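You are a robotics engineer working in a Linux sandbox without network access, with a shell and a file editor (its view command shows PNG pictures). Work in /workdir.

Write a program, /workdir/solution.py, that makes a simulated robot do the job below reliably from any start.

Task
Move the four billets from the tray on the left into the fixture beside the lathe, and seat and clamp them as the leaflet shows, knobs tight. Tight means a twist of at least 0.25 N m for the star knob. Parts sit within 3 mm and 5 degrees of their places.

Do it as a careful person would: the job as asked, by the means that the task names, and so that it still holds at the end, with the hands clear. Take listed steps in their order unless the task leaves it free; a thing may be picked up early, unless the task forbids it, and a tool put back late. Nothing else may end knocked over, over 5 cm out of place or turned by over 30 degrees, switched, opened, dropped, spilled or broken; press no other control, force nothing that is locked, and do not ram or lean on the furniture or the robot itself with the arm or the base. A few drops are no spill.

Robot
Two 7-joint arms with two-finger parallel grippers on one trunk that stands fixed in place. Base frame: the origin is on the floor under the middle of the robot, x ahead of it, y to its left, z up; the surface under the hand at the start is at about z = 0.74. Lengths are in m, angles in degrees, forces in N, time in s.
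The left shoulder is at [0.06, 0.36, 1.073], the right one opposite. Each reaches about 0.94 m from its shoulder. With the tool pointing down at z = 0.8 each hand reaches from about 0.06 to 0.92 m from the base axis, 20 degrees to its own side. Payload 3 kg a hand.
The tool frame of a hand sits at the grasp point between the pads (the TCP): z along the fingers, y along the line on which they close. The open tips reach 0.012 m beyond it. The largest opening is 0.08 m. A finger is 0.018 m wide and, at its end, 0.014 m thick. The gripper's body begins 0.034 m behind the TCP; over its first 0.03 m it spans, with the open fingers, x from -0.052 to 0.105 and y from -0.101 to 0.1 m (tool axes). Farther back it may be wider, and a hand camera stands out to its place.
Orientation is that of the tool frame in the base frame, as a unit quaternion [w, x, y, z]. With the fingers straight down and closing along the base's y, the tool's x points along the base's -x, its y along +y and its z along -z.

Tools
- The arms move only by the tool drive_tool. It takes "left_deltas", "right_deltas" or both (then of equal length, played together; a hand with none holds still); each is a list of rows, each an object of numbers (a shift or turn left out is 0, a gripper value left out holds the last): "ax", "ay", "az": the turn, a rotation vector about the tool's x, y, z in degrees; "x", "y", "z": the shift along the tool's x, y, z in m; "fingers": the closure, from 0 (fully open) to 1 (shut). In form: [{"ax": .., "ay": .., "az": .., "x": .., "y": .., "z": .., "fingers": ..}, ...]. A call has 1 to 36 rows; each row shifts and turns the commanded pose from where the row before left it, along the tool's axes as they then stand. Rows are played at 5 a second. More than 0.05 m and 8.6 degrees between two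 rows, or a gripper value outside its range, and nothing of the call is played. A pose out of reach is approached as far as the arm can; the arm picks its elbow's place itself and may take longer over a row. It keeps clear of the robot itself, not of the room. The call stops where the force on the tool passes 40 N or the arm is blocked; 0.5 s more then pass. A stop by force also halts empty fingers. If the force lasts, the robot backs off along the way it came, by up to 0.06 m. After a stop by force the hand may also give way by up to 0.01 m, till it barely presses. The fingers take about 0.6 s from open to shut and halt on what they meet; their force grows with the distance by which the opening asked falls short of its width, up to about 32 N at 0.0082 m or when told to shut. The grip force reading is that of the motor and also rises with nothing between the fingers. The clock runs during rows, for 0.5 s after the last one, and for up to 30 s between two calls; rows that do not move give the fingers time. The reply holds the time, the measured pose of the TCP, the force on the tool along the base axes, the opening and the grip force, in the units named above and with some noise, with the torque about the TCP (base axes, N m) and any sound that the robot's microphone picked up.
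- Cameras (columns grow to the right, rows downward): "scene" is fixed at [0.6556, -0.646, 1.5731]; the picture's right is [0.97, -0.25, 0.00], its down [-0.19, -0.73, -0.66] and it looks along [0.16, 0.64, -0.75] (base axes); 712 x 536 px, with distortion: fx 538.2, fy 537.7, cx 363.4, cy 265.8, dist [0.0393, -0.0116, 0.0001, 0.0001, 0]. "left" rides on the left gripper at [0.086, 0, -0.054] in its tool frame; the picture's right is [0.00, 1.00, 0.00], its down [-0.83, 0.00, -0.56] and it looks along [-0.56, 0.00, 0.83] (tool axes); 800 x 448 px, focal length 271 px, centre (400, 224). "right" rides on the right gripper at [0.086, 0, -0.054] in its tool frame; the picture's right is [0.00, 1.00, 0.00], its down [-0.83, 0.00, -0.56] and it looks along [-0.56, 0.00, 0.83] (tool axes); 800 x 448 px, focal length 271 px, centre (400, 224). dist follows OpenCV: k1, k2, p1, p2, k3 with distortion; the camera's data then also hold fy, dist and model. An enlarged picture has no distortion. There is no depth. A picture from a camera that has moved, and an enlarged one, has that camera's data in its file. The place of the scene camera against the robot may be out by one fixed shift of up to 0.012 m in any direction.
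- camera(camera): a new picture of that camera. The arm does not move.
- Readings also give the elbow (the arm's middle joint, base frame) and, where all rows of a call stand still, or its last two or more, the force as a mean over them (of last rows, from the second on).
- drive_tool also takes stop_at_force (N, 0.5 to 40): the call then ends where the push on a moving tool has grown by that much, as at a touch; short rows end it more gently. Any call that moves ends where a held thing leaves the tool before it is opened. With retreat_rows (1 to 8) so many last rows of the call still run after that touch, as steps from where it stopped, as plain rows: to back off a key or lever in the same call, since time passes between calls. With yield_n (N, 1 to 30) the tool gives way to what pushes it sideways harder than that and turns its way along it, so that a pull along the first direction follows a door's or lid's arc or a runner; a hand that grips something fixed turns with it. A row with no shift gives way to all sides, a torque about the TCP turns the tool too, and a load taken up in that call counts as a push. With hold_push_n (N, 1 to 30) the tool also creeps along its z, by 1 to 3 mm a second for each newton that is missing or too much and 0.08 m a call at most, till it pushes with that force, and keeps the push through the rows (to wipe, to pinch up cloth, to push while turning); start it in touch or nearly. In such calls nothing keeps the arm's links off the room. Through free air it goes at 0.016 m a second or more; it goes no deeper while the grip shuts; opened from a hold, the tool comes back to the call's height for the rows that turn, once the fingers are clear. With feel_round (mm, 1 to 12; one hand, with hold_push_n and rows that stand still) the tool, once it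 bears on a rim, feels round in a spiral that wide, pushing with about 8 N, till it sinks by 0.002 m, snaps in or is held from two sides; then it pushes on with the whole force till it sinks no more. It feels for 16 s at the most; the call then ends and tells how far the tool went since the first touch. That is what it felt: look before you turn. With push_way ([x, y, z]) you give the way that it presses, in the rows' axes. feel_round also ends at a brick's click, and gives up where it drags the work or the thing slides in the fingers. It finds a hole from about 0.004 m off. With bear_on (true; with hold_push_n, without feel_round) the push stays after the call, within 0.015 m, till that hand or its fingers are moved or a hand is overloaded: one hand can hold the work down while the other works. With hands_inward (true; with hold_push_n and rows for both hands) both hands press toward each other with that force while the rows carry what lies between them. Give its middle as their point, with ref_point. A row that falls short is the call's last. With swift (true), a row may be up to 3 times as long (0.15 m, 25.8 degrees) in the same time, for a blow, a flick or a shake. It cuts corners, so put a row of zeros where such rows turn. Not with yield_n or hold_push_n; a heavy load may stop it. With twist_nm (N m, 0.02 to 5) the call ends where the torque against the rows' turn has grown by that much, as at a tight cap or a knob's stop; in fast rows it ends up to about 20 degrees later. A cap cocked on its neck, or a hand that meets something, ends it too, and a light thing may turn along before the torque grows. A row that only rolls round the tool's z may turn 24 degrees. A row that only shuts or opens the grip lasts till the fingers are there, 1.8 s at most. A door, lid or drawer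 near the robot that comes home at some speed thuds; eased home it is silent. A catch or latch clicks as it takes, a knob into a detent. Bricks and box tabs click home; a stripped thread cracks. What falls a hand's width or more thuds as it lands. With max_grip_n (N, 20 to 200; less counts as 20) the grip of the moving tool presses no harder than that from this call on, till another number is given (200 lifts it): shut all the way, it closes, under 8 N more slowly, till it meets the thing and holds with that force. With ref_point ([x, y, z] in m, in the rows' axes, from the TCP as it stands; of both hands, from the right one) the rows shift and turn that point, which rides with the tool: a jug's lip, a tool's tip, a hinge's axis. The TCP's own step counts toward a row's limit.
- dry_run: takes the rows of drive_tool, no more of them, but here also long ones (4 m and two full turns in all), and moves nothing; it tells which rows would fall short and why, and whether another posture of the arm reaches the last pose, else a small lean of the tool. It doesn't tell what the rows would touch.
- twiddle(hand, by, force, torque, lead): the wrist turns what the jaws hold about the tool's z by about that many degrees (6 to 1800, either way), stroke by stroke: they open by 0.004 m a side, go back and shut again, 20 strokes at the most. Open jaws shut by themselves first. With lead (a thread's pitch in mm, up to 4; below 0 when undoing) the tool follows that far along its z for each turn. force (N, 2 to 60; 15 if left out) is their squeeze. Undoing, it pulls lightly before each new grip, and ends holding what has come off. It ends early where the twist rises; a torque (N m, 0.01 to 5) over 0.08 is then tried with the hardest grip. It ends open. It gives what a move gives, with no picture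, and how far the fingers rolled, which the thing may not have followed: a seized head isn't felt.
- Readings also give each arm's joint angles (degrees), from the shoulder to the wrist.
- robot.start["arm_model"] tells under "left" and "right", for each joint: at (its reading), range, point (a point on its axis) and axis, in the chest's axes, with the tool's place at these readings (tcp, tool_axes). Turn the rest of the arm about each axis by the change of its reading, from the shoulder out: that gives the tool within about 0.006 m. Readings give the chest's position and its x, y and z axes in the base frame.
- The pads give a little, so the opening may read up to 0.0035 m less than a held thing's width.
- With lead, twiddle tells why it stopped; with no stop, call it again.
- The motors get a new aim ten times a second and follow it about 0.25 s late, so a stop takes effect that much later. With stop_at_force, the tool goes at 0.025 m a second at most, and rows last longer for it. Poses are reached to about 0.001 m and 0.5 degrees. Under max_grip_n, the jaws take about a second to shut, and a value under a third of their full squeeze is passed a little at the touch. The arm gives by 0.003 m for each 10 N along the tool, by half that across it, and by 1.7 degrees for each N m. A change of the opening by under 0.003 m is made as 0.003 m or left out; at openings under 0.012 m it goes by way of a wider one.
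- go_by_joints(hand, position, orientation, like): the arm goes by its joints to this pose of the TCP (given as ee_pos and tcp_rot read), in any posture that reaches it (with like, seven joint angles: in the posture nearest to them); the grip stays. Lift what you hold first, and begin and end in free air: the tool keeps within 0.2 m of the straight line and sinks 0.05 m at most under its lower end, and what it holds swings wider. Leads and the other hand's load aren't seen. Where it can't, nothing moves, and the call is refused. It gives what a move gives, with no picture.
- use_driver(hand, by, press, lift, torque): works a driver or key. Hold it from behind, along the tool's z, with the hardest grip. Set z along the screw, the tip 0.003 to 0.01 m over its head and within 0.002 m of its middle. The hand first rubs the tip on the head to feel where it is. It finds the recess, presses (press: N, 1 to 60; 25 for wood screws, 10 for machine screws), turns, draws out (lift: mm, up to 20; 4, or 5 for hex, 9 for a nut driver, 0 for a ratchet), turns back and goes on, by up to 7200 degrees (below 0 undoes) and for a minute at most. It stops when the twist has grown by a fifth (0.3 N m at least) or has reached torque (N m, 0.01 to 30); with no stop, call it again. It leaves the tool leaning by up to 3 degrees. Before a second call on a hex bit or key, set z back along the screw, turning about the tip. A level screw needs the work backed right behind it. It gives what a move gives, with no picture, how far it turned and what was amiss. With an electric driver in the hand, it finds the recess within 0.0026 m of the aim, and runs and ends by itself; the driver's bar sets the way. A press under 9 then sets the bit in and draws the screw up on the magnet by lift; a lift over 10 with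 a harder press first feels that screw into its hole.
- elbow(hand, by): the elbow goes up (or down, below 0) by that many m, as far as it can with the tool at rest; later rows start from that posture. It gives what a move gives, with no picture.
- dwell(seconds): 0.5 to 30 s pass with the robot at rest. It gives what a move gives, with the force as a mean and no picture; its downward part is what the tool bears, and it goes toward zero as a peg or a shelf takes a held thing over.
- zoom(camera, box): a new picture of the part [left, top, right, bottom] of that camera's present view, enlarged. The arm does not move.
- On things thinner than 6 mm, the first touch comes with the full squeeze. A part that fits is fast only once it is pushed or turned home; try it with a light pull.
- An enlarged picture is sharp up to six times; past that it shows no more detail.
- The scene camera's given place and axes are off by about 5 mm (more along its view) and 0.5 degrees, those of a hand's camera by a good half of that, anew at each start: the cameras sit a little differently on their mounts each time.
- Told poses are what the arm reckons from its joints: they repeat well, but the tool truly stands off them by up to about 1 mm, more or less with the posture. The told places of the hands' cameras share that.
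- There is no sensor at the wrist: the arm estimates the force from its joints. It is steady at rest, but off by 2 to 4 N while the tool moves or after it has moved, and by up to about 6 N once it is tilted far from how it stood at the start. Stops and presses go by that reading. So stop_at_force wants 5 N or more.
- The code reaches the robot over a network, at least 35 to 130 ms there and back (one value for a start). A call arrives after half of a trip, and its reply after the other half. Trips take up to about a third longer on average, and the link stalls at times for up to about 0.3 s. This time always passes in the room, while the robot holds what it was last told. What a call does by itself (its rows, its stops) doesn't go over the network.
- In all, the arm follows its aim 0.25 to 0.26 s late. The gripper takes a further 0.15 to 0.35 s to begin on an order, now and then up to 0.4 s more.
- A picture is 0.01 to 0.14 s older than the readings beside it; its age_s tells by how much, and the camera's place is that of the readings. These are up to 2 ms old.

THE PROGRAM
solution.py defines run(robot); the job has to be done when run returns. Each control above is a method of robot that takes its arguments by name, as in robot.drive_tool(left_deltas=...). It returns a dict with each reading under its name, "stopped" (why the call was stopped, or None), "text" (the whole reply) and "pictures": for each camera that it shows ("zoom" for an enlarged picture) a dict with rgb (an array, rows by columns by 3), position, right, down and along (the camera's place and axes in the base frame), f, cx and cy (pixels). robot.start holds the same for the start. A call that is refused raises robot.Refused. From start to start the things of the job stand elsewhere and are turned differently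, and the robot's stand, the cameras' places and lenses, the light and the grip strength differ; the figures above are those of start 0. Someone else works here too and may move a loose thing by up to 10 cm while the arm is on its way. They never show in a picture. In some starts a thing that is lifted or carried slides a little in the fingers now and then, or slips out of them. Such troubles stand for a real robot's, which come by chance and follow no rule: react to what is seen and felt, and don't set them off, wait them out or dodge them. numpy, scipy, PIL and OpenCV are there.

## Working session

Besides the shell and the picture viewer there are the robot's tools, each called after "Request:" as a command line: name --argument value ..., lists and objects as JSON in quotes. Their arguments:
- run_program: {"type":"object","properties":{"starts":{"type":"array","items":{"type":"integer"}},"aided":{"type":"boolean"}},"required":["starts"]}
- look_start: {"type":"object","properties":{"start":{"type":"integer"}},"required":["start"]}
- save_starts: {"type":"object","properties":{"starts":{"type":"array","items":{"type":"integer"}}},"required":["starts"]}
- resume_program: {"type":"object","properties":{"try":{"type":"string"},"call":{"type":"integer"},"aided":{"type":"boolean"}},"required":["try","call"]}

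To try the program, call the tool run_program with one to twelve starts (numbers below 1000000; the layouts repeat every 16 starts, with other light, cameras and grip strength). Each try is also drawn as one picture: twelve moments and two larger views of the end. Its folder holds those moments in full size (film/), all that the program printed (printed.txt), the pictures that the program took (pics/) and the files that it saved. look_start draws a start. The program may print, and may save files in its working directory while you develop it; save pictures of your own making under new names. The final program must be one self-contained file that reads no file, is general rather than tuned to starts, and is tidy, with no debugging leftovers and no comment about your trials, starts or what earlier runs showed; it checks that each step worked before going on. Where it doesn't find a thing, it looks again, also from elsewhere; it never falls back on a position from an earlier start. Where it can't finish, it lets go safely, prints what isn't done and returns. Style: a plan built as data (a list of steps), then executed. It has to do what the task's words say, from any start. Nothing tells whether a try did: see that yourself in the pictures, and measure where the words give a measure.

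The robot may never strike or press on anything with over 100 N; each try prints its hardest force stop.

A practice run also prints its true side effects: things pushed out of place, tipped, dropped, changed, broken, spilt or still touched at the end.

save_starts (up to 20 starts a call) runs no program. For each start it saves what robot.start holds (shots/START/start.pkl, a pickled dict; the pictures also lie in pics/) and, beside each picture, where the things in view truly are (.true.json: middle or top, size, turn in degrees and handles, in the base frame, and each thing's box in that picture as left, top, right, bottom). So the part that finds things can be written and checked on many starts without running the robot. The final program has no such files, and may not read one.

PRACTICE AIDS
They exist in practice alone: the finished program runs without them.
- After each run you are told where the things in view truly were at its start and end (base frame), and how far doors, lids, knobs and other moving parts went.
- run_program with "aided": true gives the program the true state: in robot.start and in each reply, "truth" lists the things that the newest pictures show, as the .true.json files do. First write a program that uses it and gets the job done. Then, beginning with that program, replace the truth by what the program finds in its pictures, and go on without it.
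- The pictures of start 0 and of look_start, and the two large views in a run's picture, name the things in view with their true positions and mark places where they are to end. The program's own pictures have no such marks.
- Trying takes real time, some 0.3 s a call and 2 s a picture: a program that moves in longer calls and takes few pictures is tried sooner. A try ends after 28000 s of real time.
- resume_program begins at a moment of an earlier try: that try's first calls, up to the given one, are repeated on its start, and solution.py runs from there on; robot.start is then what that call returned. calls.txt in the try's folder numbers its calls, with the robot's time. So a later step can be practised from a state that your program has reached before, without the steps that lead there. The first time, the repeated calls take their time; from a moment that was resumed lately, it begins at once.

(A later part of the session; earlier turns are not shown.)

View /workdir/tmp/final12.png

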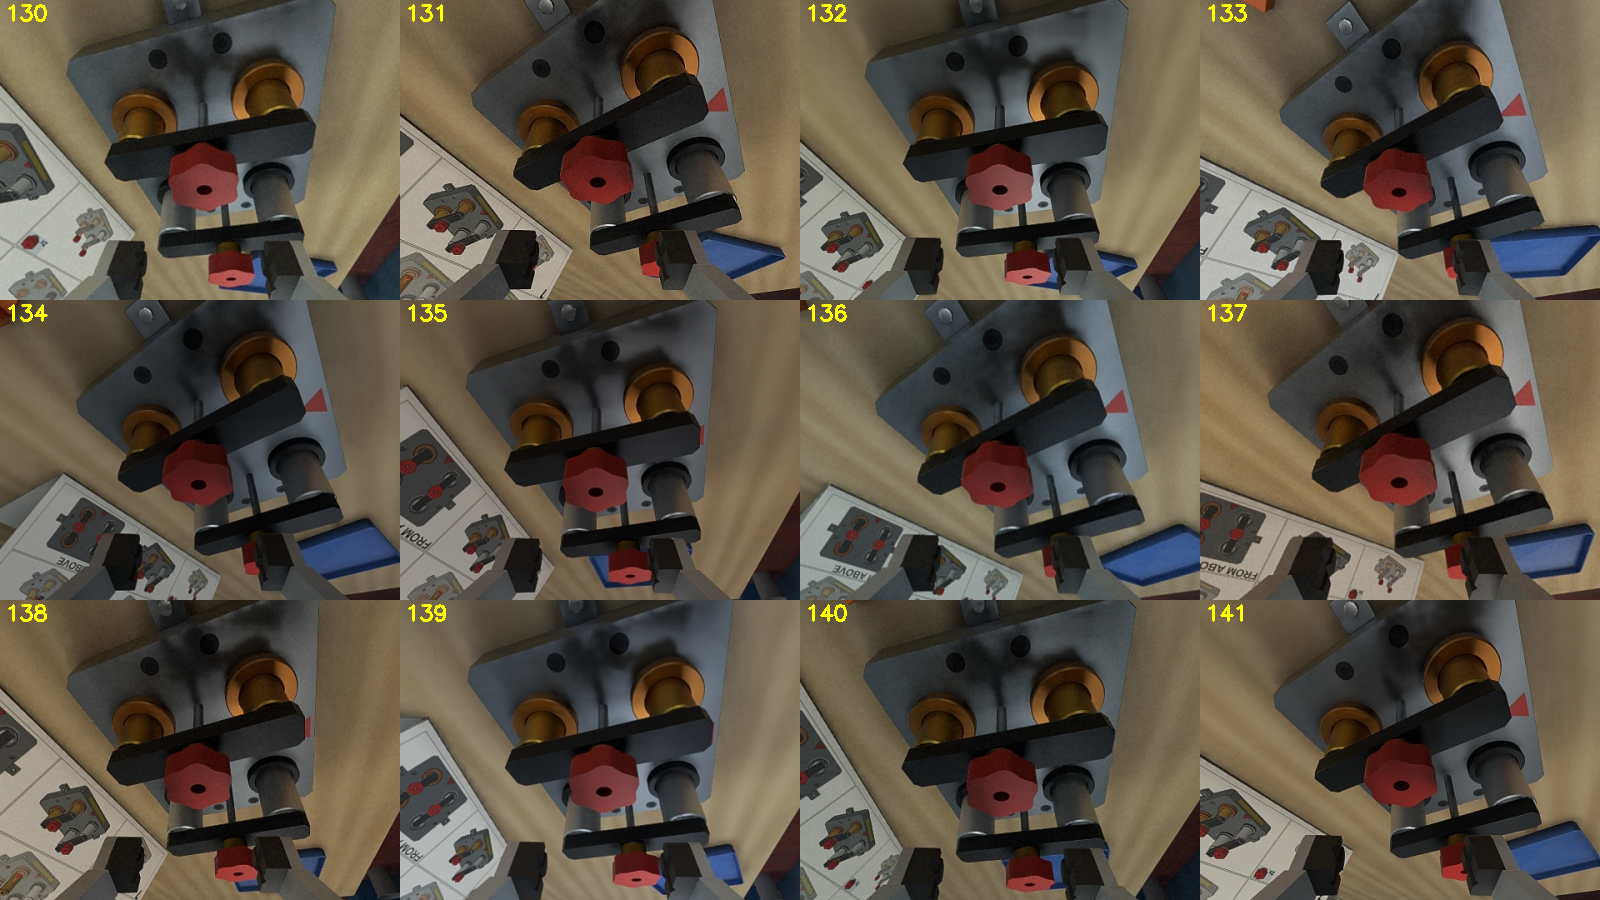

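Request:
run_program --starts '[142,143,144,145,146,147,148,149,150,151,152,153]'

```text
start 142: the program ran to its end; ended at 1212 s after 634 calls; force stops 0; side effects: none; picture: runs/049_start142/film.png
truly, at the start (base frame, m): black seat bush middle [0.6, 0.09, 0.754], turned -80.0 degrees; long aluminium billet middle [0.764, 0.367, 0.781], turned -87.0 degrees; black seat bush middle [0.809, 0.115, 0.754], turned -107.0 degrees; long aluminium billet middle [0.854, 0.286, 0.781], turned -87.0 degrees; strap clamp middle [0.843, -0.288, 0.759], turned -127.0 degrees; bronze seat bush middle [0.724, 0.156, 0.754], turned -108.0 degrees; short brass billet middle [0.768, 0.281, 0.775], turned -87.0 degrees; bronze seat bush middle [0.903, 0.153, 0.754], turned -82.0 degrees; short brass billet middle [0.85, 0.371, 0.775], turned -87.0 degrees; strap clamp middle [0.8, -0.344, 0.759], turned -127.0 degrees; star knob middle [0.624, -0.212, 0.753], turned -108.0 degrees; star knob middle [0.698, -0.351, 0.753], turned -62.0 degrees; strap rest middle [0.822, -0.316, 0.748], turned -127.0 degrees
truly, at the end (base frame, m): black seat bush middle [0.732, 0.0, 0.766], turned -115.0 degrees; long aluminium billet middle [0.828, 0.0, 0.789], turned -87.0 degrees; black seat bush middle [0.828, 0.0, 0.766], turned -46.0 degrees; long aluminium billet middle [0.732, 0.0, 0.789], turned -117.0 degrees; strap clamp middle [0.78, -0.1, 0.817], turned -90.0 degrees; bronze seat bush middle [0.828, -0.1, 0.766], turned -139.0 degrees; short brass billet middle [0.731, -0.1, 0.782], turned -72.0 degrees; bronze seat bush middle [0.731, -0.1, 0.766], turned -100.0 degrees; short brass billet middle [0.829, -0.1, 0.782], turned 107.0 degrees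; strap clamp middle [0.78, 0.0, 0.83], turned -90.0 degrees; star knob middle [0.78, -0.1, 0.841], turned -169.0 degrees; star knob middle [0.78, 0.0, 0.854], turned -46.0 degrees
seat the far left black seat bush: the black seat bush is not where it should be
done: seat the far left black seat bush
done: seat the near left black seat bush
done: seat the far right bronze seat bush
done: seat the near right bronze seat bush
done: seat the far left long aluminium billet
done: seat the near left long aluminium billet
done: seat the far right short brass billet
done: seat the near right short brass billet
done: seat the left strap clamp
done: seat the right strap clamp
done: seat the left star knob
done: tighten the left star knob
done: seat the right star knob
done: tighten the right star knob

start 143: the program ran to its end; ended at 1133 s after 596 calls; force stops 0; side effects: none; picture: runs/049_start143/film.png
truly, at the start (base frame, m): black seat bush middle [0.608, 0.066, 0.754], turned -75.0 degrees; long aluminium billet middle [0.737, 0.361, 0.781], turned -56.0 degrees; black seat bush middle [0.803, 0.14, 0.754], turned -85.0 degrees; long aluminium billet middle [0.856, 0.338, 0.781], turned -56.0 degrees; strap clamp middle [0.778, -0.227, 0.759], turned -92.0 degrees; bronze seat bush middle [0.71, 0.119, 0.754], turned -111.0 degrees; short brass billet middle [0.785, 0.29, 0.775], turned -56.0 degrees; bronze seat bush middle [0.915, 0.166, 0.754], turned -63.0 degrees; short brass billet middle [0.808, 0.409, 0.775], turned -56.0 degrees; strap clamp middle [0.776, -0.297, 0.759], turned -92.0 degrees; star knob middle [0.606, -0.266, 0.753], turned -120.0 degrees; star knob middle [0.716, -0.408, 0.753], turned -61.0 degrees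; strap rest middle [0.777, -0.262, 0.748], turned -92.0 degrees
truly, at the end (base frame, m): black seat bush middle [0.828, 0.0, 0.766], turned -15.0 degrees; long aluminium billet middle [0.829, -0.001, 0.789], turned -55.0 degrees; black seat bush middle [0.731, 0.0, 0.766], turned -55.0 degrees; long aluminium billet middle [0.732, 0.0, 0.789], turned -86.0 degrees; strap clamp middle [0.78, -0.1, 0.817], turned -90.0 degrees; bronze seat bush middle [0.828, -0.1, 0.766], turned -150.0 degrees; short brass billet middle [0.732, -0.1, 0.782], turned -41.0 degrees; bronze seat bush middle [0.732, -0.1, 0.766], turned -56.0 degrees; short brass billet middle [0.828, -0.1, 0.782], turned -174.0 degrees; strap clamp middle [0.78, 0.0, 0.83], turned -90.0 degrees; star knob middle [0.78, -0.1, 0.841], turned -136.0 degrees; star knob middle [0.78, 0.0, 0.854], turned -109.0 degrees; blue billet tray middle [0.797, 0.349, 0.75], turned -56.0 degrees
done: seat the far left black seat bush
done: seat the near left black seat bush
done: seat the far right bronze seat bush
done: seat the near right bronze seat bush
done: seat the far left long aluminium billet
done: seat the near left long aluminium billet
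done: seat the far right short brass billet
done: seat the near right short brass billet
done: seat the left strap clamp
done: seat the right strap clamp
done: seat the left star knob
done: tighten the left star knob
done: seat the right star knob
done: tighten the right star knob

start 144: the program ran to its end; ended at 1346 s after 683 calls; force stops 0; side effects: none; picture: runs/049_start144/film.png
truly, at the start (base frame, m): black seat bush middle [0.667, 0.09, 0.754], turned -76.0 degrees; long aluminium billet middle [0.754, 0.39, 0.781], turned -77.0 degrees; black seat bush middle [0.815, 0.157, 0.754], turned -118.0 degrees; long aluminium billet middle [0.858, 0.326, 0.781], turned -77.0 degrees; strap clamp middle [0.82, -0.298, 0.759], turned -77.0 degrees; bronze seat bush middle [0.721, 0.197, 0.754], turned -86.0 degrees; short brass billet middle [0.774, 0.306, 0.775], turned -77.0 degrees; bronze seat bush middle [0.917, 0.168, 0.754], turned -96.0 degrees; short brass billet middle [0.838, 0.41, 0.775], turned -77.0 degrees; strap clamp middle [0.836, -0.367, 0.759], turned -77.0 degrees; star knob middle [0.63, -0.232, 0.753], turned -57.0 degrees; star knob middle [0.765, -0.219, 0.753], turned -89.0 degrees
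truly, at the end (base frame, m): black seat bush middle [0.828, 0.0, 0.766], turned -1.0 degrees; long aluminium billet middle [0.828, 0.0, 0.789], turned -75.0 degrees; black seat bush middle [0.732, 0.0, 0.766], turned -148.0 degrees; long aluminium billet middle [0.732, -0.001, 0.789], turned -106.0 degrees; strap clamp middle [0.78, -0.001, 0.83], turned -90.0 degrees; bronze seat bush middle [0.828, -0.1, 0.766], turned -131.0 degrees; short brass billet middle [0.733, -0.1, 0.782], turned -121.0 degrees; bronze seat bush middle [0.732, -0.1, 0.766], turned -97.0 degrees; short brass billet middle [0.828, -0.101, 0.782], turned 118.0 degrees; strap clamp middle [0.78, -0.1, 0.817], turned -90.0 degrees; star knob middle [0.78, -0.1, 0.841], turned -105.0 degrees; star knob middle [0.78, 0.0, 0.854], turned -112.0 degrees
done: seat the far left black seat bush
done: seat the near left black seat bush
done: seat the far right bronze seat bush
seat the near right bronze seat bush: the bronze seat bush is not where it should be
done: seat the near right bronze seat bush
done: seat the far left long aluminium billet
done: seat the near left long aluminium billet
done: seat the far right short brass billet
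done: seat the near right short brass billet
done: seat the left strap clamp
done: seat the right strap clamp
done: seat the left star knob
done: tighten the left star knob
done: seat the right star knob
done: tighten the right star knob

start 145: the program ran to its end; ended at 1431 s after 689 calls; force stops 0; side effects: none; picture: runs/049_start145/film.png
truly, at the start (base frame, m): black seat bush middle [0.636, 0.155, 0.754], turned -96.0 degrees; long aluminium billet middle [0.709, 0.404, 0.781], turned -119.0 degrees; black seat bush middle [0.839, 0.167, 0.754], turned -92.0 degrees; long aluminium billet middle [0.743, 0.287, 0.781], turned -119.0 degrees; strap clamp middle [0.811, -0.262, 0.759], turned -69.0 degrees; bronze seat bush middle [0.71, 0.139, 0.754], turned -89.0 degrees; short brass billet middle [0.667, 0.329, 0.775], turned -119.0 degrees; bronze seat bush middle [0.891, 0.096, 0.754], turned -96.0 degrees; short brass billet middle [0.784, 0.363, 0.775], turned -119.0 degrees; strap clamp middle [0.836, -0.327, 0.759], turned -69.0 degrees; star knob middle [0.676, -0.253, 0.753], turned -80.0 degrees; star knob middle [0.696, -0.41, 0.753], turned -54.0 degrees; blue billet tray middle [0.726, 0.346, 0.75], turned -119.0 degrees; strap rest middle [0.823, -0.295, 0.748], turned -69.0 degrees
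truly, at the end (base frame, m): black seat bush middle [0.732, -0.001, 0.766], turned -60.0 degrees; long aluminium billet middle [0.829, 0.0, 0.789], turned -119.0 degrees; black seat bush middle [0.828, 0.0, 0.766], turned -93.0 degrees; long aluminium billet middle [0.732, -0.001, 0.789], turned -89.0 degrees; strap clamp middle [0.78, -0.1, 0.817], turned -90.0 degrees; bronze seat bush middle [0.828, -0.1, 0.766], turned -134.0 degrees; short brass billet middle [0.828, -0.1, 0.782], turned 136.0 degrees; bronze seat bush middle [0.732, -0.1, 0.766], turned -70.0 degrees; short brass billet middle [0.732, -0.1, 0.782], turned -163.0 degrees; strap clamp middle [0.78, 0.0, 0.83], turned -90.0 degrees; star knob middle [0.78, 0.0, 0.854], turned -114.0 degrees; star knob middle [0.78, -0.1, 0.841], turned -108.0 degrees; blue billet tray middle [0.726, 0.346, 0.75], turned -119.0 degrees
done: seat the far left black seat bush
seat the near left black seat bush: the black seat bush is not where it should be
done: seat the near left black seat bush
done: seat the far right bronze seat bush
done: seat the near right bronze seat bush
done: seat the far left long aluminium billet
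done: seat the near left long aluminium billet
done: seat the far right short brass billet
done: seat the near right short brass billet
done: seat the left strap clamp
seat the right strap clamp: the right arm stopped in row 5 (right hand): the held thing left the tool; the commanded pose is now the measured one
done: seat the right strap clamp
done: seat the left star knob
done: tighten the left star knob
seat the right star knob: the right arm stopped in row 5 (right hand): the held thing left the tool; the commanded pose is now the measured one
done: seat the right star knob
done: tighten the right star knob

start 146: the program ran to its end; ended at 1506 s after 709 calls; force stops 0; side effects: none; picture: runs/049_start146/film.png
truly, at the start (base frame, m): black seat bush middle [0.631, 0.185, 0.754], turned -88.0 degrees; long aluminium billet middle [0.709, 0.417, 0.781], turned -122.0 degrees; black seat bush middle [0.827, 0.157, 0.754], turned -82.0 degrees; long aluminium billet middle [0.737, 0.299, 0.781], turned -122.0 degrees; strap clamp middle [0.788, -0.27, 0.759], turned -100.0 degrees; bronze seat bush middle [0.709, 0.181, 0.754], turned -102.0 degrees; short brass billet middle [0.663, 0.344, 0.775], turned -122.0 degrees; bronze seat bush middle [0.918, 0.181, 0.754], turned -109.0 degrees; short brass billet middle [0.782, 0.372, 0.775], turned -122.0 degrees; strap clamp middle [0.777, -0.339, 0.759], turned -100.0 degrees; star knob middle [0.666, -0.263, 0.753], turned -81.0 degrees; star knob middle [0.619, -0.363, 0.753], turned -76.0 degrees; blue billet tray middle [0.723, 0.358, 0.75], turned -122.0 degrees; strap rest middle [0.783, -0.304, 0.748], turned -100.0 degrees
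truly, at the end (base frame, m): black seat bush middle [0.828, 0.0, 0.766], turned -120.0 degrees; long aluminium billet middle [0.829, 0.0, 0.789], turned -122.0 degrees; black seat bush middle [0.732, 0.0, 0.766], turned 113.0 degrees; long aluminium billet middle [0.733, -0.001, 0.789], turned -92.0 degrees; strap clamp middle [0.78, -0.1, 0.817], turned -90.0 degrees; bronze seat bush middle [0.828, -0.1, 0.766], turned -161.0 degrees; short brass billet middle [0.828, -0.1, 0.782], turned 133.0 degrees; bronze seat bush middle [0.732, -0.101, 0.766], turned -125.0 degrees; short brass billet middle [0.732, -0.101, 0.782], turned 147.0 degrees; strap clamp middle [0.78, -0.001, 0.83], turned -90.0 degrees; star knob middle [0.78, 0.0, 0.854], turned -108.0 degrees; star knob middle [0.78, -0.1, 0.841], turned -109.0 degrees; blue billet tray middle [0.723, 0.358, 0.75], turned -122.0 degrees; strap rest middle [0.782, -0.305, 0.748], turned -100.0 degrees
done: seat the far left black seat bush
done: seat the near left black seat bush
done: seat the far right bronze seat bush
done: seat the near right bronze seat bush
done: seat the far left long aluminium billet
done: seat the near left long aluminium billet
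done: seat the far right short brass billet
seat the near right short brass billet: the left arm stopped in row 27 (left hand): the held thing left the tool; the commanded pose is now the measured one
done: seat the near right short brass billet
done: seat the left strap clamp
seat the right strap clamp: the right arm stopped in row 5 (right hand): the held thing left the tool; the commanded pose is now the measured one
seat the right strap clamp: the hand met something on its way to the strap clamp
done: seat the right strap clamp
done: seat the left star knob
done: tighten the left star knob
done: seat the right star knob
done: tighten the right star knob

start 147: the program ran to its end; ended at 1273 s after 651 calls; force stops 0; side effects: none; picture: runs/049_start147/film.png
truly, at the start (base frame, m): black seat bush middle [0.63, 0.158, 0.754], turned -83.0 degrees; long aluminium billet middle [0.717, 0.347, 0.781], turned -53.0 degrees; black seat bush middle [0.804, 0.125, 0.754], turned -105.0 degrees; long aluminium billet middle [0.837, 0.33, 0.781], turned -53.0 degrees; strap clamp middle [0.784, -0.31, 0.759], turned -82.0 degrees; bronze seat bush middle [0.605, 0.03, 0.754], turned -116.0 degrees; short brass billet middle [0.769, 0.278, 0.775], turned -53.0 degrees; bronze seat bush middle [0.891, 0.117, 0.754], turned -116.0 degrees; short brass billet middle [0.786, 0.399, 0.775], turned -53.0 degrees; strap clamp middle [0.793, -0.379, 0.759], turned -82.0 degrees; star knob middle [0.616, -0.195, 0.753], turned -95.0 degrees; star knob middle [0.705, -0.248, 0.753], turned -67.0 degrees; blue billet tray middle [0.777, 0.339, 0.75], turned -53.0 degrees; strap rest middle [0.789, -0.345, 0.748], turned -82.0 degrees
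truly, at the end (base frame, m): black seat bush middle [0.828, 0.0, 0.766], turned -174.0 degrees; long aluminium billet middle [0.829, 0.0, 0.789], turned -53.0 degrees; black seat bush middle [0.732, -0.001, 0.766], turned -75.0 degrees; long aluminium billet middle [0.732, -0.001, 0.789], turned -23.0 degrees; strap clamp middle [0.78, -0.1, 0.817], turned -90.0 degrees; bronze seat bush middle [0.828, -0.1, 0.766], turned 144.0 degrees; short brass billet middle [0.732, -0.101, 0.782], turned -38.0 degrees; bronze seat bush middle [0.732, -0.1, 0.766], turned 139.0 degrees; short brass billet middle [0.828, -0.1, 0.782], turned 143.0 degrees; strap clamp middle [0.78, 0.0, 0.83], turned -90.0 degrees; star knob middle [0.78, 0.0, 0.854], turned -109.0 degrees; star knob middle [0.78, -0.1, 0.841], turned -102.0 degrees; blue billet tray middle [0.777, 0.338, 0.75], turned -53.0 degrees; strap rest middle [0.789, -0.345, 0.748], turned -82.0 degrees
done: seat the far left black seat bush
done: seat the near left black seat bush
done: seat the far right bronze seat bush
done: seat the near right bronze seat bush
done: seat the far left long aluminium billet
done: seat the near left long aluminium billet
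done: seat the far right short brass billet
done: seat the near right short brass billet
done: seat the left strap clamp
done: seat the right strap clamp
done: seat the left star knob
done: tighten the left star knob
done: seat the right star knob
done: tighten the right star knob

start 148: the program ran to its end; ended at 1110 s after 595 calls; force stops 0; side effects: none; picture: runs/049_start148/film.png
truly, at the start (base frame, m): black seat bush middle [0.604, 0.143, 0.754], turned -71.0 degrees; long aluminium billet middle [0.711, 0.399, 0.781], turned -126.0 degrees; black seat bush middle [0.74, 0.15, 0.754], turned -65.0 degrees; long aluminium billet middle [0.729, 0.279, 0.781], turned -126.0 degrees; strap clamp middle [0.854, -0.326, 0.759], turned -127.0 degrees; bronze seat bush middle [0.619, 0.043, 0.754], turned -96.0 degrees; short brass billet middle [0.66, 0.33, 0.775], turned -126.0 degrees; bronze seat bush middle [0.915, 0.172, 0.754], turned -126.0 degrees; short brass billet middle [0.78, 0.348, 0.775], turned -126.0 degrees; strap clamp middle [0.813, -0.382, 0.759], turned -127.0 degrees; star knob middle [0.658, -0.213, 0.753], turned -53.0 degrees; star knob middle [0.621, -0.347, 0.753], turned -97.0 degrees; blue billet tray middle [0.72, 0.339, 0.75], turned -126.0 degrees; strap rest middle [0.834, -0.354, 0.748], turned -127.0 degrees
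truly, at the end (base frame, m): black seat bush middle [0.829, 0.0, 0.766], turned -11.0 degrees; long aluminium billet middle [0.829, 0.0, 0.789], turned -126.0 degrees; black seat bush middle [0.732, 0.0, 0.766], turned -95.0 degrees; long aluminium billet middle [0.732, 0.0, 0.789], turned -97.0 degrees; strap clamp middle [0.78, -0.101, 0.817], turned -90.0 degrees; bronze seat bush middle [0.828, -0.1, 0.766], turned 159.0 degrees; short brass billet middle [0.828, -0.1, 0.782], turned 144.0 degrees; bronze seat bush middle [0.732, -0.1, 0.766], turned -124.0 degrees; short brass billet middle [0.732, -0.1, 0.782], turned -172.0 degrees; strap clamp middle [0.78, -0.001, 0.83], turned -90.0 degrees; star knob middle [0.78, -0.1, 0.841], turned -103.0 degrees; star knob middle [0.78, 0.0, 0.854], turned -108.0 degrees; blue billet tray middle [0.72, 0.339, 0.75], turned -126.0 degrees
done: seat the far left black seat bush
done: seat the near left black seat bush
done: seat the far right bronze seat bush
done: seat the near right bronze seat bush
done: seat the far left long aluminium billet
done: seat the near left long aluminium billet
done: seat the far right short brass billet
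done: seat the near right short brass billet
done: seat the left strap clamp
done: seat the right strap clamp
done: seat the left star knob
done: tighten the left star knob
done: seat the right star knob
done: tighten the right star knob

start 149: the program ran to its end; ended at 1274 s after 634 calls; force stops 0; side effects: none; picture: runs/049_start149/film.png
truly, at the start (base frame, m): black seat bush middle [0.596, 0.122, 0.754], turned -85.0 degrees; long aluminium billet middle [0.737, 0.374, 0.781], turned -114.0 degrees; black seat bush middle [0.804, 0.144, 0.754], turned -83.0 degrees; long aluminium billet middle [0.781, 0.26, 0.781], turned -114.0 degrees; strap clamp middle [0.804, -0.24, 0.759], turned -63.0 degrees; bronze seat bush middle [0.709, 0.123, 0.754], turned -108.0 degrees; short brass billet middle [0.702, 0.295, 0.775], turned -114.0 degrees; bronze seat bush middle [0.896, 0.148, 0.754], turned -96.0 degrees; short brass billet middle [0.816, 0.339, 0.775], turned -114.0 degrees; strap clamp middle [0.835, -0.302, 0.759], turned -63.0 degrees; star knob middle [0.648, -0.223, 0.753], turned -112.0 degrees; star knob middle [0.787, -0.412, 0.753], turned -117.0 degrees; strap rest middle [0.819, -0.271, 0.748], turned -63.0 degrees; blue billet tray middle [0.759, 0.317, 0.75], turned -114.0 degrees
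truly, at the end (base frame, m): black seat bush middle [0.828, 0.0, 0.766], turned -86.0 degrees; long aluminium billet middle [0.828, 0.0, 0.789], turned -114.0 degrees; black seat bush middle [0.732, 0.0, 0.766], turned -113.0 degrees; long aluminium billet middle [0.732, -0.001, 0.789], turned -83.0 degrees; strap clamp middle [0.779, -0.1, 0.817], turned -90.0 degrees; bronze seat bush middle [0.828, -0.1, 0.766], turned -153.0 degrees; short brass billet middle [0.828, -0.101, 0.782], turned 141.0 degrees; bronze seat bush middle [0.732, -0.1, 0.766], turned -81.0 degrees; short brass billet middle [0.732, -0.1, 0.782], turned -178.0 degrees; strap clamp middle [0.78, -0.001, 0.83], turned -90.0 degrees; star knob middle [0.78, 0.0, 0.854], turned 165.0 degrees; star knob middle [0.78, -0.1, 0.841], turned -105.0 degrees; blue billet tray middle [0.759, 0.317, 0.75], turned -114.0 degrees
done: seat the far left black seat bush
done: seat the near left black seat bush
done: seat the far right bronze seat bush
done: seat the near right bronze seat bush
done: seat the far left long aluminium billet
done: seat the near left long aluminium billet
done: seat the far right short brass billet
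seat the near right short brass billet: the left arm stopped in row 26 (left hand): the held thing left the tool; the commanded pose is now the measured one
seat the near right short brass billet: the right arm stopped in row 20 (right hand): the held thing left the tool; the commanded pose is now the measured one
done: seat the near right short brass billet
done: seat the left strap clamp
done: seat the right strap clamp
done: seat the left star knob
done: tighten the left star knob
done: seat the right star knob
done: tighten the right star knob

start 150: the program ran to its end; ended at 1313 s after 643 calls; force stops 0; side effects: none; picture: runs/049_start150/film.png
truly, at the start (base frame, m): black seat bush middle [0.607, 0.145, 0.754], turned -111.0 degrees; long aluminium billet middle [0.691, 0.364, 0.781], turned -77.0 degrees; black seat bush middle [0.814, 0.154, 0.754], turned -82.0 degrees; long aluminium billet middle [0.794, 0.3, 0.781], turned -77.0 degrees; strap clamp middle [0.848, -0.247, 0.759], turned -82.0 degrees; bronze seat bush middle [0.731, 0.117, 0.754], turned -102.0 degrees; short brass billet middle [0.71, 0.28, 0.775], turned -77.0 degrees; bronze seat bush middle [0.899, 0.169, 0.754], turned -68.0 degrees; short brass billet middle [0.775, 0.383, 0.775], turned -77.0 degrees; strap clamp middle [0.858, -0.317, 0.759], turned -82.0 degrees; star knob middle [0.719, -0.253, 0.753], turned -72.0 degrees; star knob middle [0.634, -0.246, 0.753], turned -115.0 degrees; blue billet tray middle [0.742, 0.332, 0.75], turned -77.0 degrees; strap rest middle [0.853, -0.282, 0.748], turned -82.0 degrees
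truly, at the end (base frame, m): black seat bush middle [0.829, 0.0, 0.766], turned -35.0 degrees; long aluminium billet middle [0.829, 0.0, 0.789], turned -77.0 degrees; black seat bush middle [0.732, 0.0, 0.766], turned -53.0 degrees; long aluminium billet middle [0.733, 0.0, 0.789], turned -48.0 degrees; strap clamp middle [0.78, -0.1, 0.817], turned -90.0 degrees; bronze seat bush middle [0.828, -0.1, 0.766], turned -146.0 degrees; short brass billet middle [0.828, -0.1, 0.782], turned -168.0 degrees; bronze seat bush middle [0.732, -0.1, 0.766], turned -87.0 degrees; short brass billet middle [0.732, -0.1, 0.782], turned -122.0 degrees; strap clamp middle [0.78, 0.0, 0.83], turned -90.0 degrees; star knob middle [0.78, 0.0, 0.854], turned -112.0 degrees; star knob middle [0.78, -0.1, 0.841], turned -167.0 degrees; blue billet tray middle [0.742, 0.332, 0.75], turned -77.0 degrees
done: seat the far left black seat bush
done: seat the near left black seat bush
done: seat the far right bronze seat bush
seat the near right bronze seat bush: the left arm stopped in row 11 (left hand): the held thing left the tool; the commanded pose is now the measured one
done: seat the near right bronze seat bush
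done: seat the far left long aluminium billet
done: seat the near left long aluminium billet
done: seat the far right short brass billet
done: seat the near right short brass billet
done: seat the left strap clamp
done: seat the right strap clamp
done: seat the left star knob
done: tighten the left star knob
done: seat the right star knob
done: tighten the right star knob

start 151: the program ran to its end; ended at 1359 s after 697 calls; force stops 0; side effects: none; picture: runs/049_start151/film.png
truly, at the start (base frame, m): black seat bush middle [0.612, 0.128, 0.754], turned -126.0 degrees; long aluminium billet middle [0.762, 0.347, 0.781], turned -96.0 degrees; black seat bush middle [0.782, 0.119, 0.754], turned -106.0 degrees; long aluminium billet middle [0.839, 0.253, 0.781], turned -96.0 degrees; strap clamp middle [0.898, -0.308, 0.759], turned -124.0 degrees; bronze seat bush middle [0.617, 0.015, 0.754], turned -97.0 degrees; short brass billet middle [0.754, 0.262, 0.775], turned -96.0 degrees; bronze seat bush middle [0.877, 0.142, 0.754], turned -84.0 degrees; short brass billet middle [0.847, 0.339, 0.775], turned -96.0 degrees; strap clamp middle [0.859, -0.366, 0.759], turned -124.0 degrees; star knob middle [0.751, -0.285, 0.753], turned -53.0 degrees; star knob middle [0.588, -0.323, 0.753], turned -95.0 degrees; blue billet tray middle [0.8, 0.3, 0.75], turned -96.0 degrees
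truly, at the end (base frame, m): black seat bush middle [0.828, 0.0, 0.766], turned -52.0 degrees; long aluminium billet middle [0.733, 0.0, 0.789], turned 3.0 degrees; black seat bush middle [0.733, 0.0, 0.766], turned -77.0 degrees; long aluminium billet middle [0.829, -0.001, 0.789], turned -95.0 degrees; strap clamp middle [0.78, -0.1, 0.817], turned -90.0 degrees; bronze seat bush middle [0.828, -0.1, 0.766], turned 158.0 degrees; short brass billet middle [0.732, -0.1, 0.782], turned -86.0 degrees; bronze seat bush middle [0.732, -0.1, 0.766], turned -69.0 degrees; short brass billet middle [0.828, -0.1, 0.782], turned 114.0 degrees; strap clamp middle [0.78, 0.0, 0.83], turned -90.0 degrees; star knob middle [0.78, -0.1, 0.841], turned -42.0 degrees; star knob middle [0.78, 0.0, 0.854], turned -103.0 degrees
done: seat the far left black seat bush
done: seat the near left black seat bush
done: seat the far right bronze seat bush
done: seat the near right bronze seat bush
seat the far left long aluminium billet: the left arm stopped in row 12 (left hand): the held thing left the tool; the commanded pose is now the measured one
done: seat the far left long aluminium billet
done: seat the near left long aluminium billet
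done: seat the far right short brass billet
seat the near right short brass billet: the left arm stopped in row 5 (left hand): the held thing left the tool; the commanded pose is now the measured one
done: seat the near right short brass billet
done: seat the left strap clamp
done: seat the right strap clamp
done: seat the left star knob
done: tighten the left star knob
done: seat the right star knob
done: tighten the right star knob

start 152: the program ran to its end; ended at 1177 s after 608 calls; force stops 0; side effects: none; picture: runs/049_start152/film.png
truly, at the start (base frame, m): black seat bush middle [0.713, 0.168, 0.754], turned -92.0 degrees; long aluminium billet middle [0.649, 0.388, 0.781], turned -66.0 degrees; black seat bush middle [0.789, 0.125, 0.754], turned -101.0 degrees; long aluminium billet middle [0.762, 0.343, 0.781], turned -66.0 degrees; strap clamp middle [0.873, -0.259, 0.759], turned -119.0 degrees; bronze seat bush middle [0.629, 0.067, 0.754], turned -113.0 degrees; short brass billet middle [0.683, 0.309, 0.775], turned -66.0 degrees; bronze seat bush middle [0.892, 0.195, 0.754], turned -55.0 degrees; short brass billet middle [0.727, 0.422, 0.775], turned -66.0 degrees; strap clamp middle [0.84, -0.32, 0.759], turned -119.0 degrees; star knob middle [0.62, -0.179, 0.753], turned -64.0 degrees; star knob middle [0.68, -0.375, 0.753], turned -113.0 degrees; blue billet tray middle [0.705, 0.365, 0.75], turned -66.0 degrees; strap rest middle [0.856, -0.289, 0.748], turned -119.0 degrees
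truly, at the end (base frame, m): black seat bush middle [0.732, 0.0, 0.766], turned -61.0 degrees; long aluminium billet middle [0.828, 0.0, 0.789], turned -67.0 degrees; black seat bush middle [0.828, 0.0, 0.766], turned -41.0 degrees; long aluminium billet middle [0.733, 0.0, 0.789], turned -36.0 degrees; strap clamp middle [0.779, -0.1, 0.817], turned -90.0 degrees; bronze seat bush middle [0.828, -0.1, 0.766], turned 142.0 degrees; short brass billet middle [0.732, -0.1, 0.782], turned -51.0 degrees; bronze seat bush middle [0.732, -0.1, 0.766], turned -40.0 degrees; short brass billet middle [0.828, -0.1, 0.782], turned 174.0 degrees; strap clamp middle [0.78, -0.001, 0.83], turned -90.0 degrees; star knob middle [0.78, 0.0, 0.854], turned -49.0 degrees; star knob middle [0.78, -0.1, 0.841], turned -101.0 degrees; blue billet tray middle [0.705, 0.365, 0.75], turned -66.0 degrees
done: seat the far left black seat bush
done: seat the near left black seat bush
done: seat the far right bronze seat bush
done: seat the near right bronze seat bush
done: seat the far left long aluminium billet
done: seat the near left long aluminium billet
done: seat the far right short brass billet
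done: seat the near right short brass billet
done: seat the left strap clamp
done: seat the right strap clamp
done: seat the left star knob
done: tighten the left star knob
done: seat the right star knob
done: tighten the right star knob

start 153: the program ran to its end; ended at 1224 s after 653 calls; force stops 0; side effects: none; picture: runs/049_start153/film.png
truly, at the start (base frame, m): black seat bush middle [0.627, 0.124, 0.754], turned -103.0 degrees; long aluminium billet middle [0.72, 0.38, 0.781], turned -98.0 degrees; black seat bush middle [0.803, 0.158, 0.754], turned -91.0 degrees; long aluminium billet middle [0.793, 0.283, 0.781], turned -98.0 degrees; strap clamp middle [0.812, -0.282, 0.759], turned -89.0 degrees; bronze seat bush middle [0.716, 0.145, 0.754], turned -58.0 degrees; short brass billet middle [0.708, 0.295, 0.775], turned -98.0 degrees; bronze seat bush middle [0.885, 0.141, 0.754], turned -113.0 degrees; short brass billet middle [0.805, 0.368, 0.775], turned -98.0 degrees; strap clamp middle [0.814, -0.352, 0.759], turned -89.0 degrees; star knob middle [0.625, -0.135, 0.753], turned -108.0 degrees; star knob middle [0.653, -0.243, 0.753], turned -62.0 degrees; blue billet tray middle [0.757, 0.331, 0.75], turned -98.0 degrees; strap rest middle [0.813, -0.317, 0.748], turned -89.0 degrees
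truly, at the end (base frame, m): black seat bush middle [0.829, 0.0, 0.766], turned 167.0 degrees; long aluminium billet middle [0.829, 0.0, 0.789], turned -98.0 degrees; black seat bush middle [0.732, -0.001, 0.766], turned -121.0 degrees; long aluminium billet middle [0.732, -0.001, 0.789], turned -69.0 degrees; strap clamp middle [0.78, -0.1, 0.817], turned -90.0 degrees; bronze seat bush middle [0.828, -0.1, 0.766], turned -152.0 degrees; short brass billet middle [0.828, -0.1, 0.782], turned 157.0 degrees; bronze seat bush middle [0.732, -0.1, 0.766], turned -98.0 degrees; short brass billet middle [0.732, -0.1, 0.782], turned -143.0 degrees; strap clamp middle [0.78, 0.0, 0.83], turned -90.0 degrees; star knob middle [0.78, -0.1, 0.841], turned -168.0 degrees; star knob middle [0.78, 0.0, 0.854], turned -108.0 degrees; blue billet tray middle [0.757, 0.331, 0.75], turned -98.0 degrees
done: seat the far left black seat bush
done: seat the near left black seat bush
seat the far right bronze seat bush: the right arm stopped in row 11 (right hand): the held thing left the tool; the commanded pose is now the measured one
done: seat the far right bronze seat bush
done: seat the near right bronze seat bush
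done: seat the far left long aluminium billet
done: seat the near left long aluminium billet
done: seat the far right short brass billet
done: seat the near right short brass billet
done: seat the left strap clamp
done: seat the right strap clamp
done: seat the left star knob
done: tighten the left star knob
done: seat the right star knob
done: tighten the right star knob
```

```bash
cd /workdir && python - <<'E'
import glob,cv2,numpy as np
tiles=[]
for s in range(142,154):
    f=sorted(glob.glob(f'runs/049_start{s}/pics/*.png'))[-1]
    im=cv2.imread(f)
    im=cv2.resize(im[20:380,160:640],(400,300),interpolation=cv2.INTER_AREA)
    cv2.putText(im,str(s),(5,20),0,0.7,(0,255,255),2); tiles.append(im)
cv2.imwrite('tmp/final12b.png',np.vstack([np.hstack(tiles[i:i+4]) for i in (0,4,8)]))
E
echo slips; cat runs/04[89]_start*/printed.txt | grep -c "left the tool"; grep -l "left the tool" runs/04[89]_start*/printed.txt | wc -l
echo other; grep -v "^done\|left the tool" runs/04[89]_start*/printed.txt
echo tight; cat runs/04[89]_start*/printed.txt | grep -c "done: tighten"
cmp solution.py runs/049_start142/solution.py && cmp solution.py runs/048_start130/solution.py && echo "same file"; grep -n "truth\|open(\|pickle\|DEV" solution.py
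```

```text
slips
17
11
other
runs/048_start131/printed.txt:seat the near left long aluminium billet: the long aluminium billet is not where it should be
runs/048_start140/printed.txt:seat the far left black seat bush: the black seat bush is not where it should be
runs/049_start142/printed.txt:seat the far left black seat bush: the black seat bush is not where it should be
runs/049_start144/printed.txt:seat the near right bronze seat bush: the bronze seat bush is not where it should be
runs/049_start145/printed.txt:seat the near left black seat bush: the black seat bush is not where it should be
runs/049_start146/printed.txt:seat the right strap clamp: the hand met something on its way to the strap clamp
tight
48
same file
```

View /workdir/tmp/final12b.png

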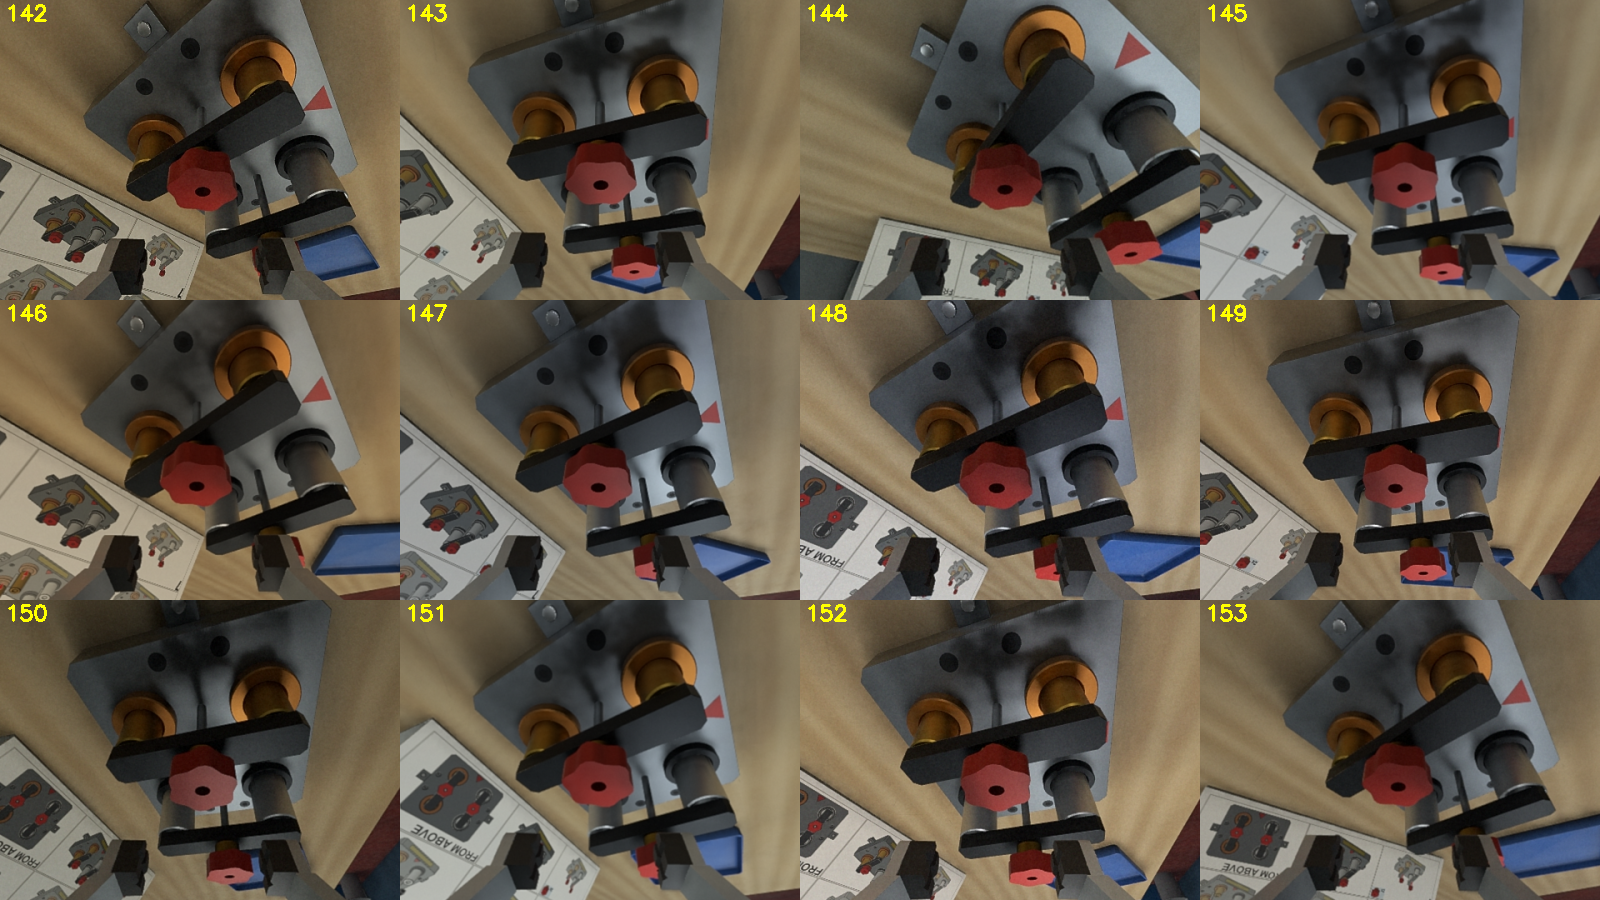

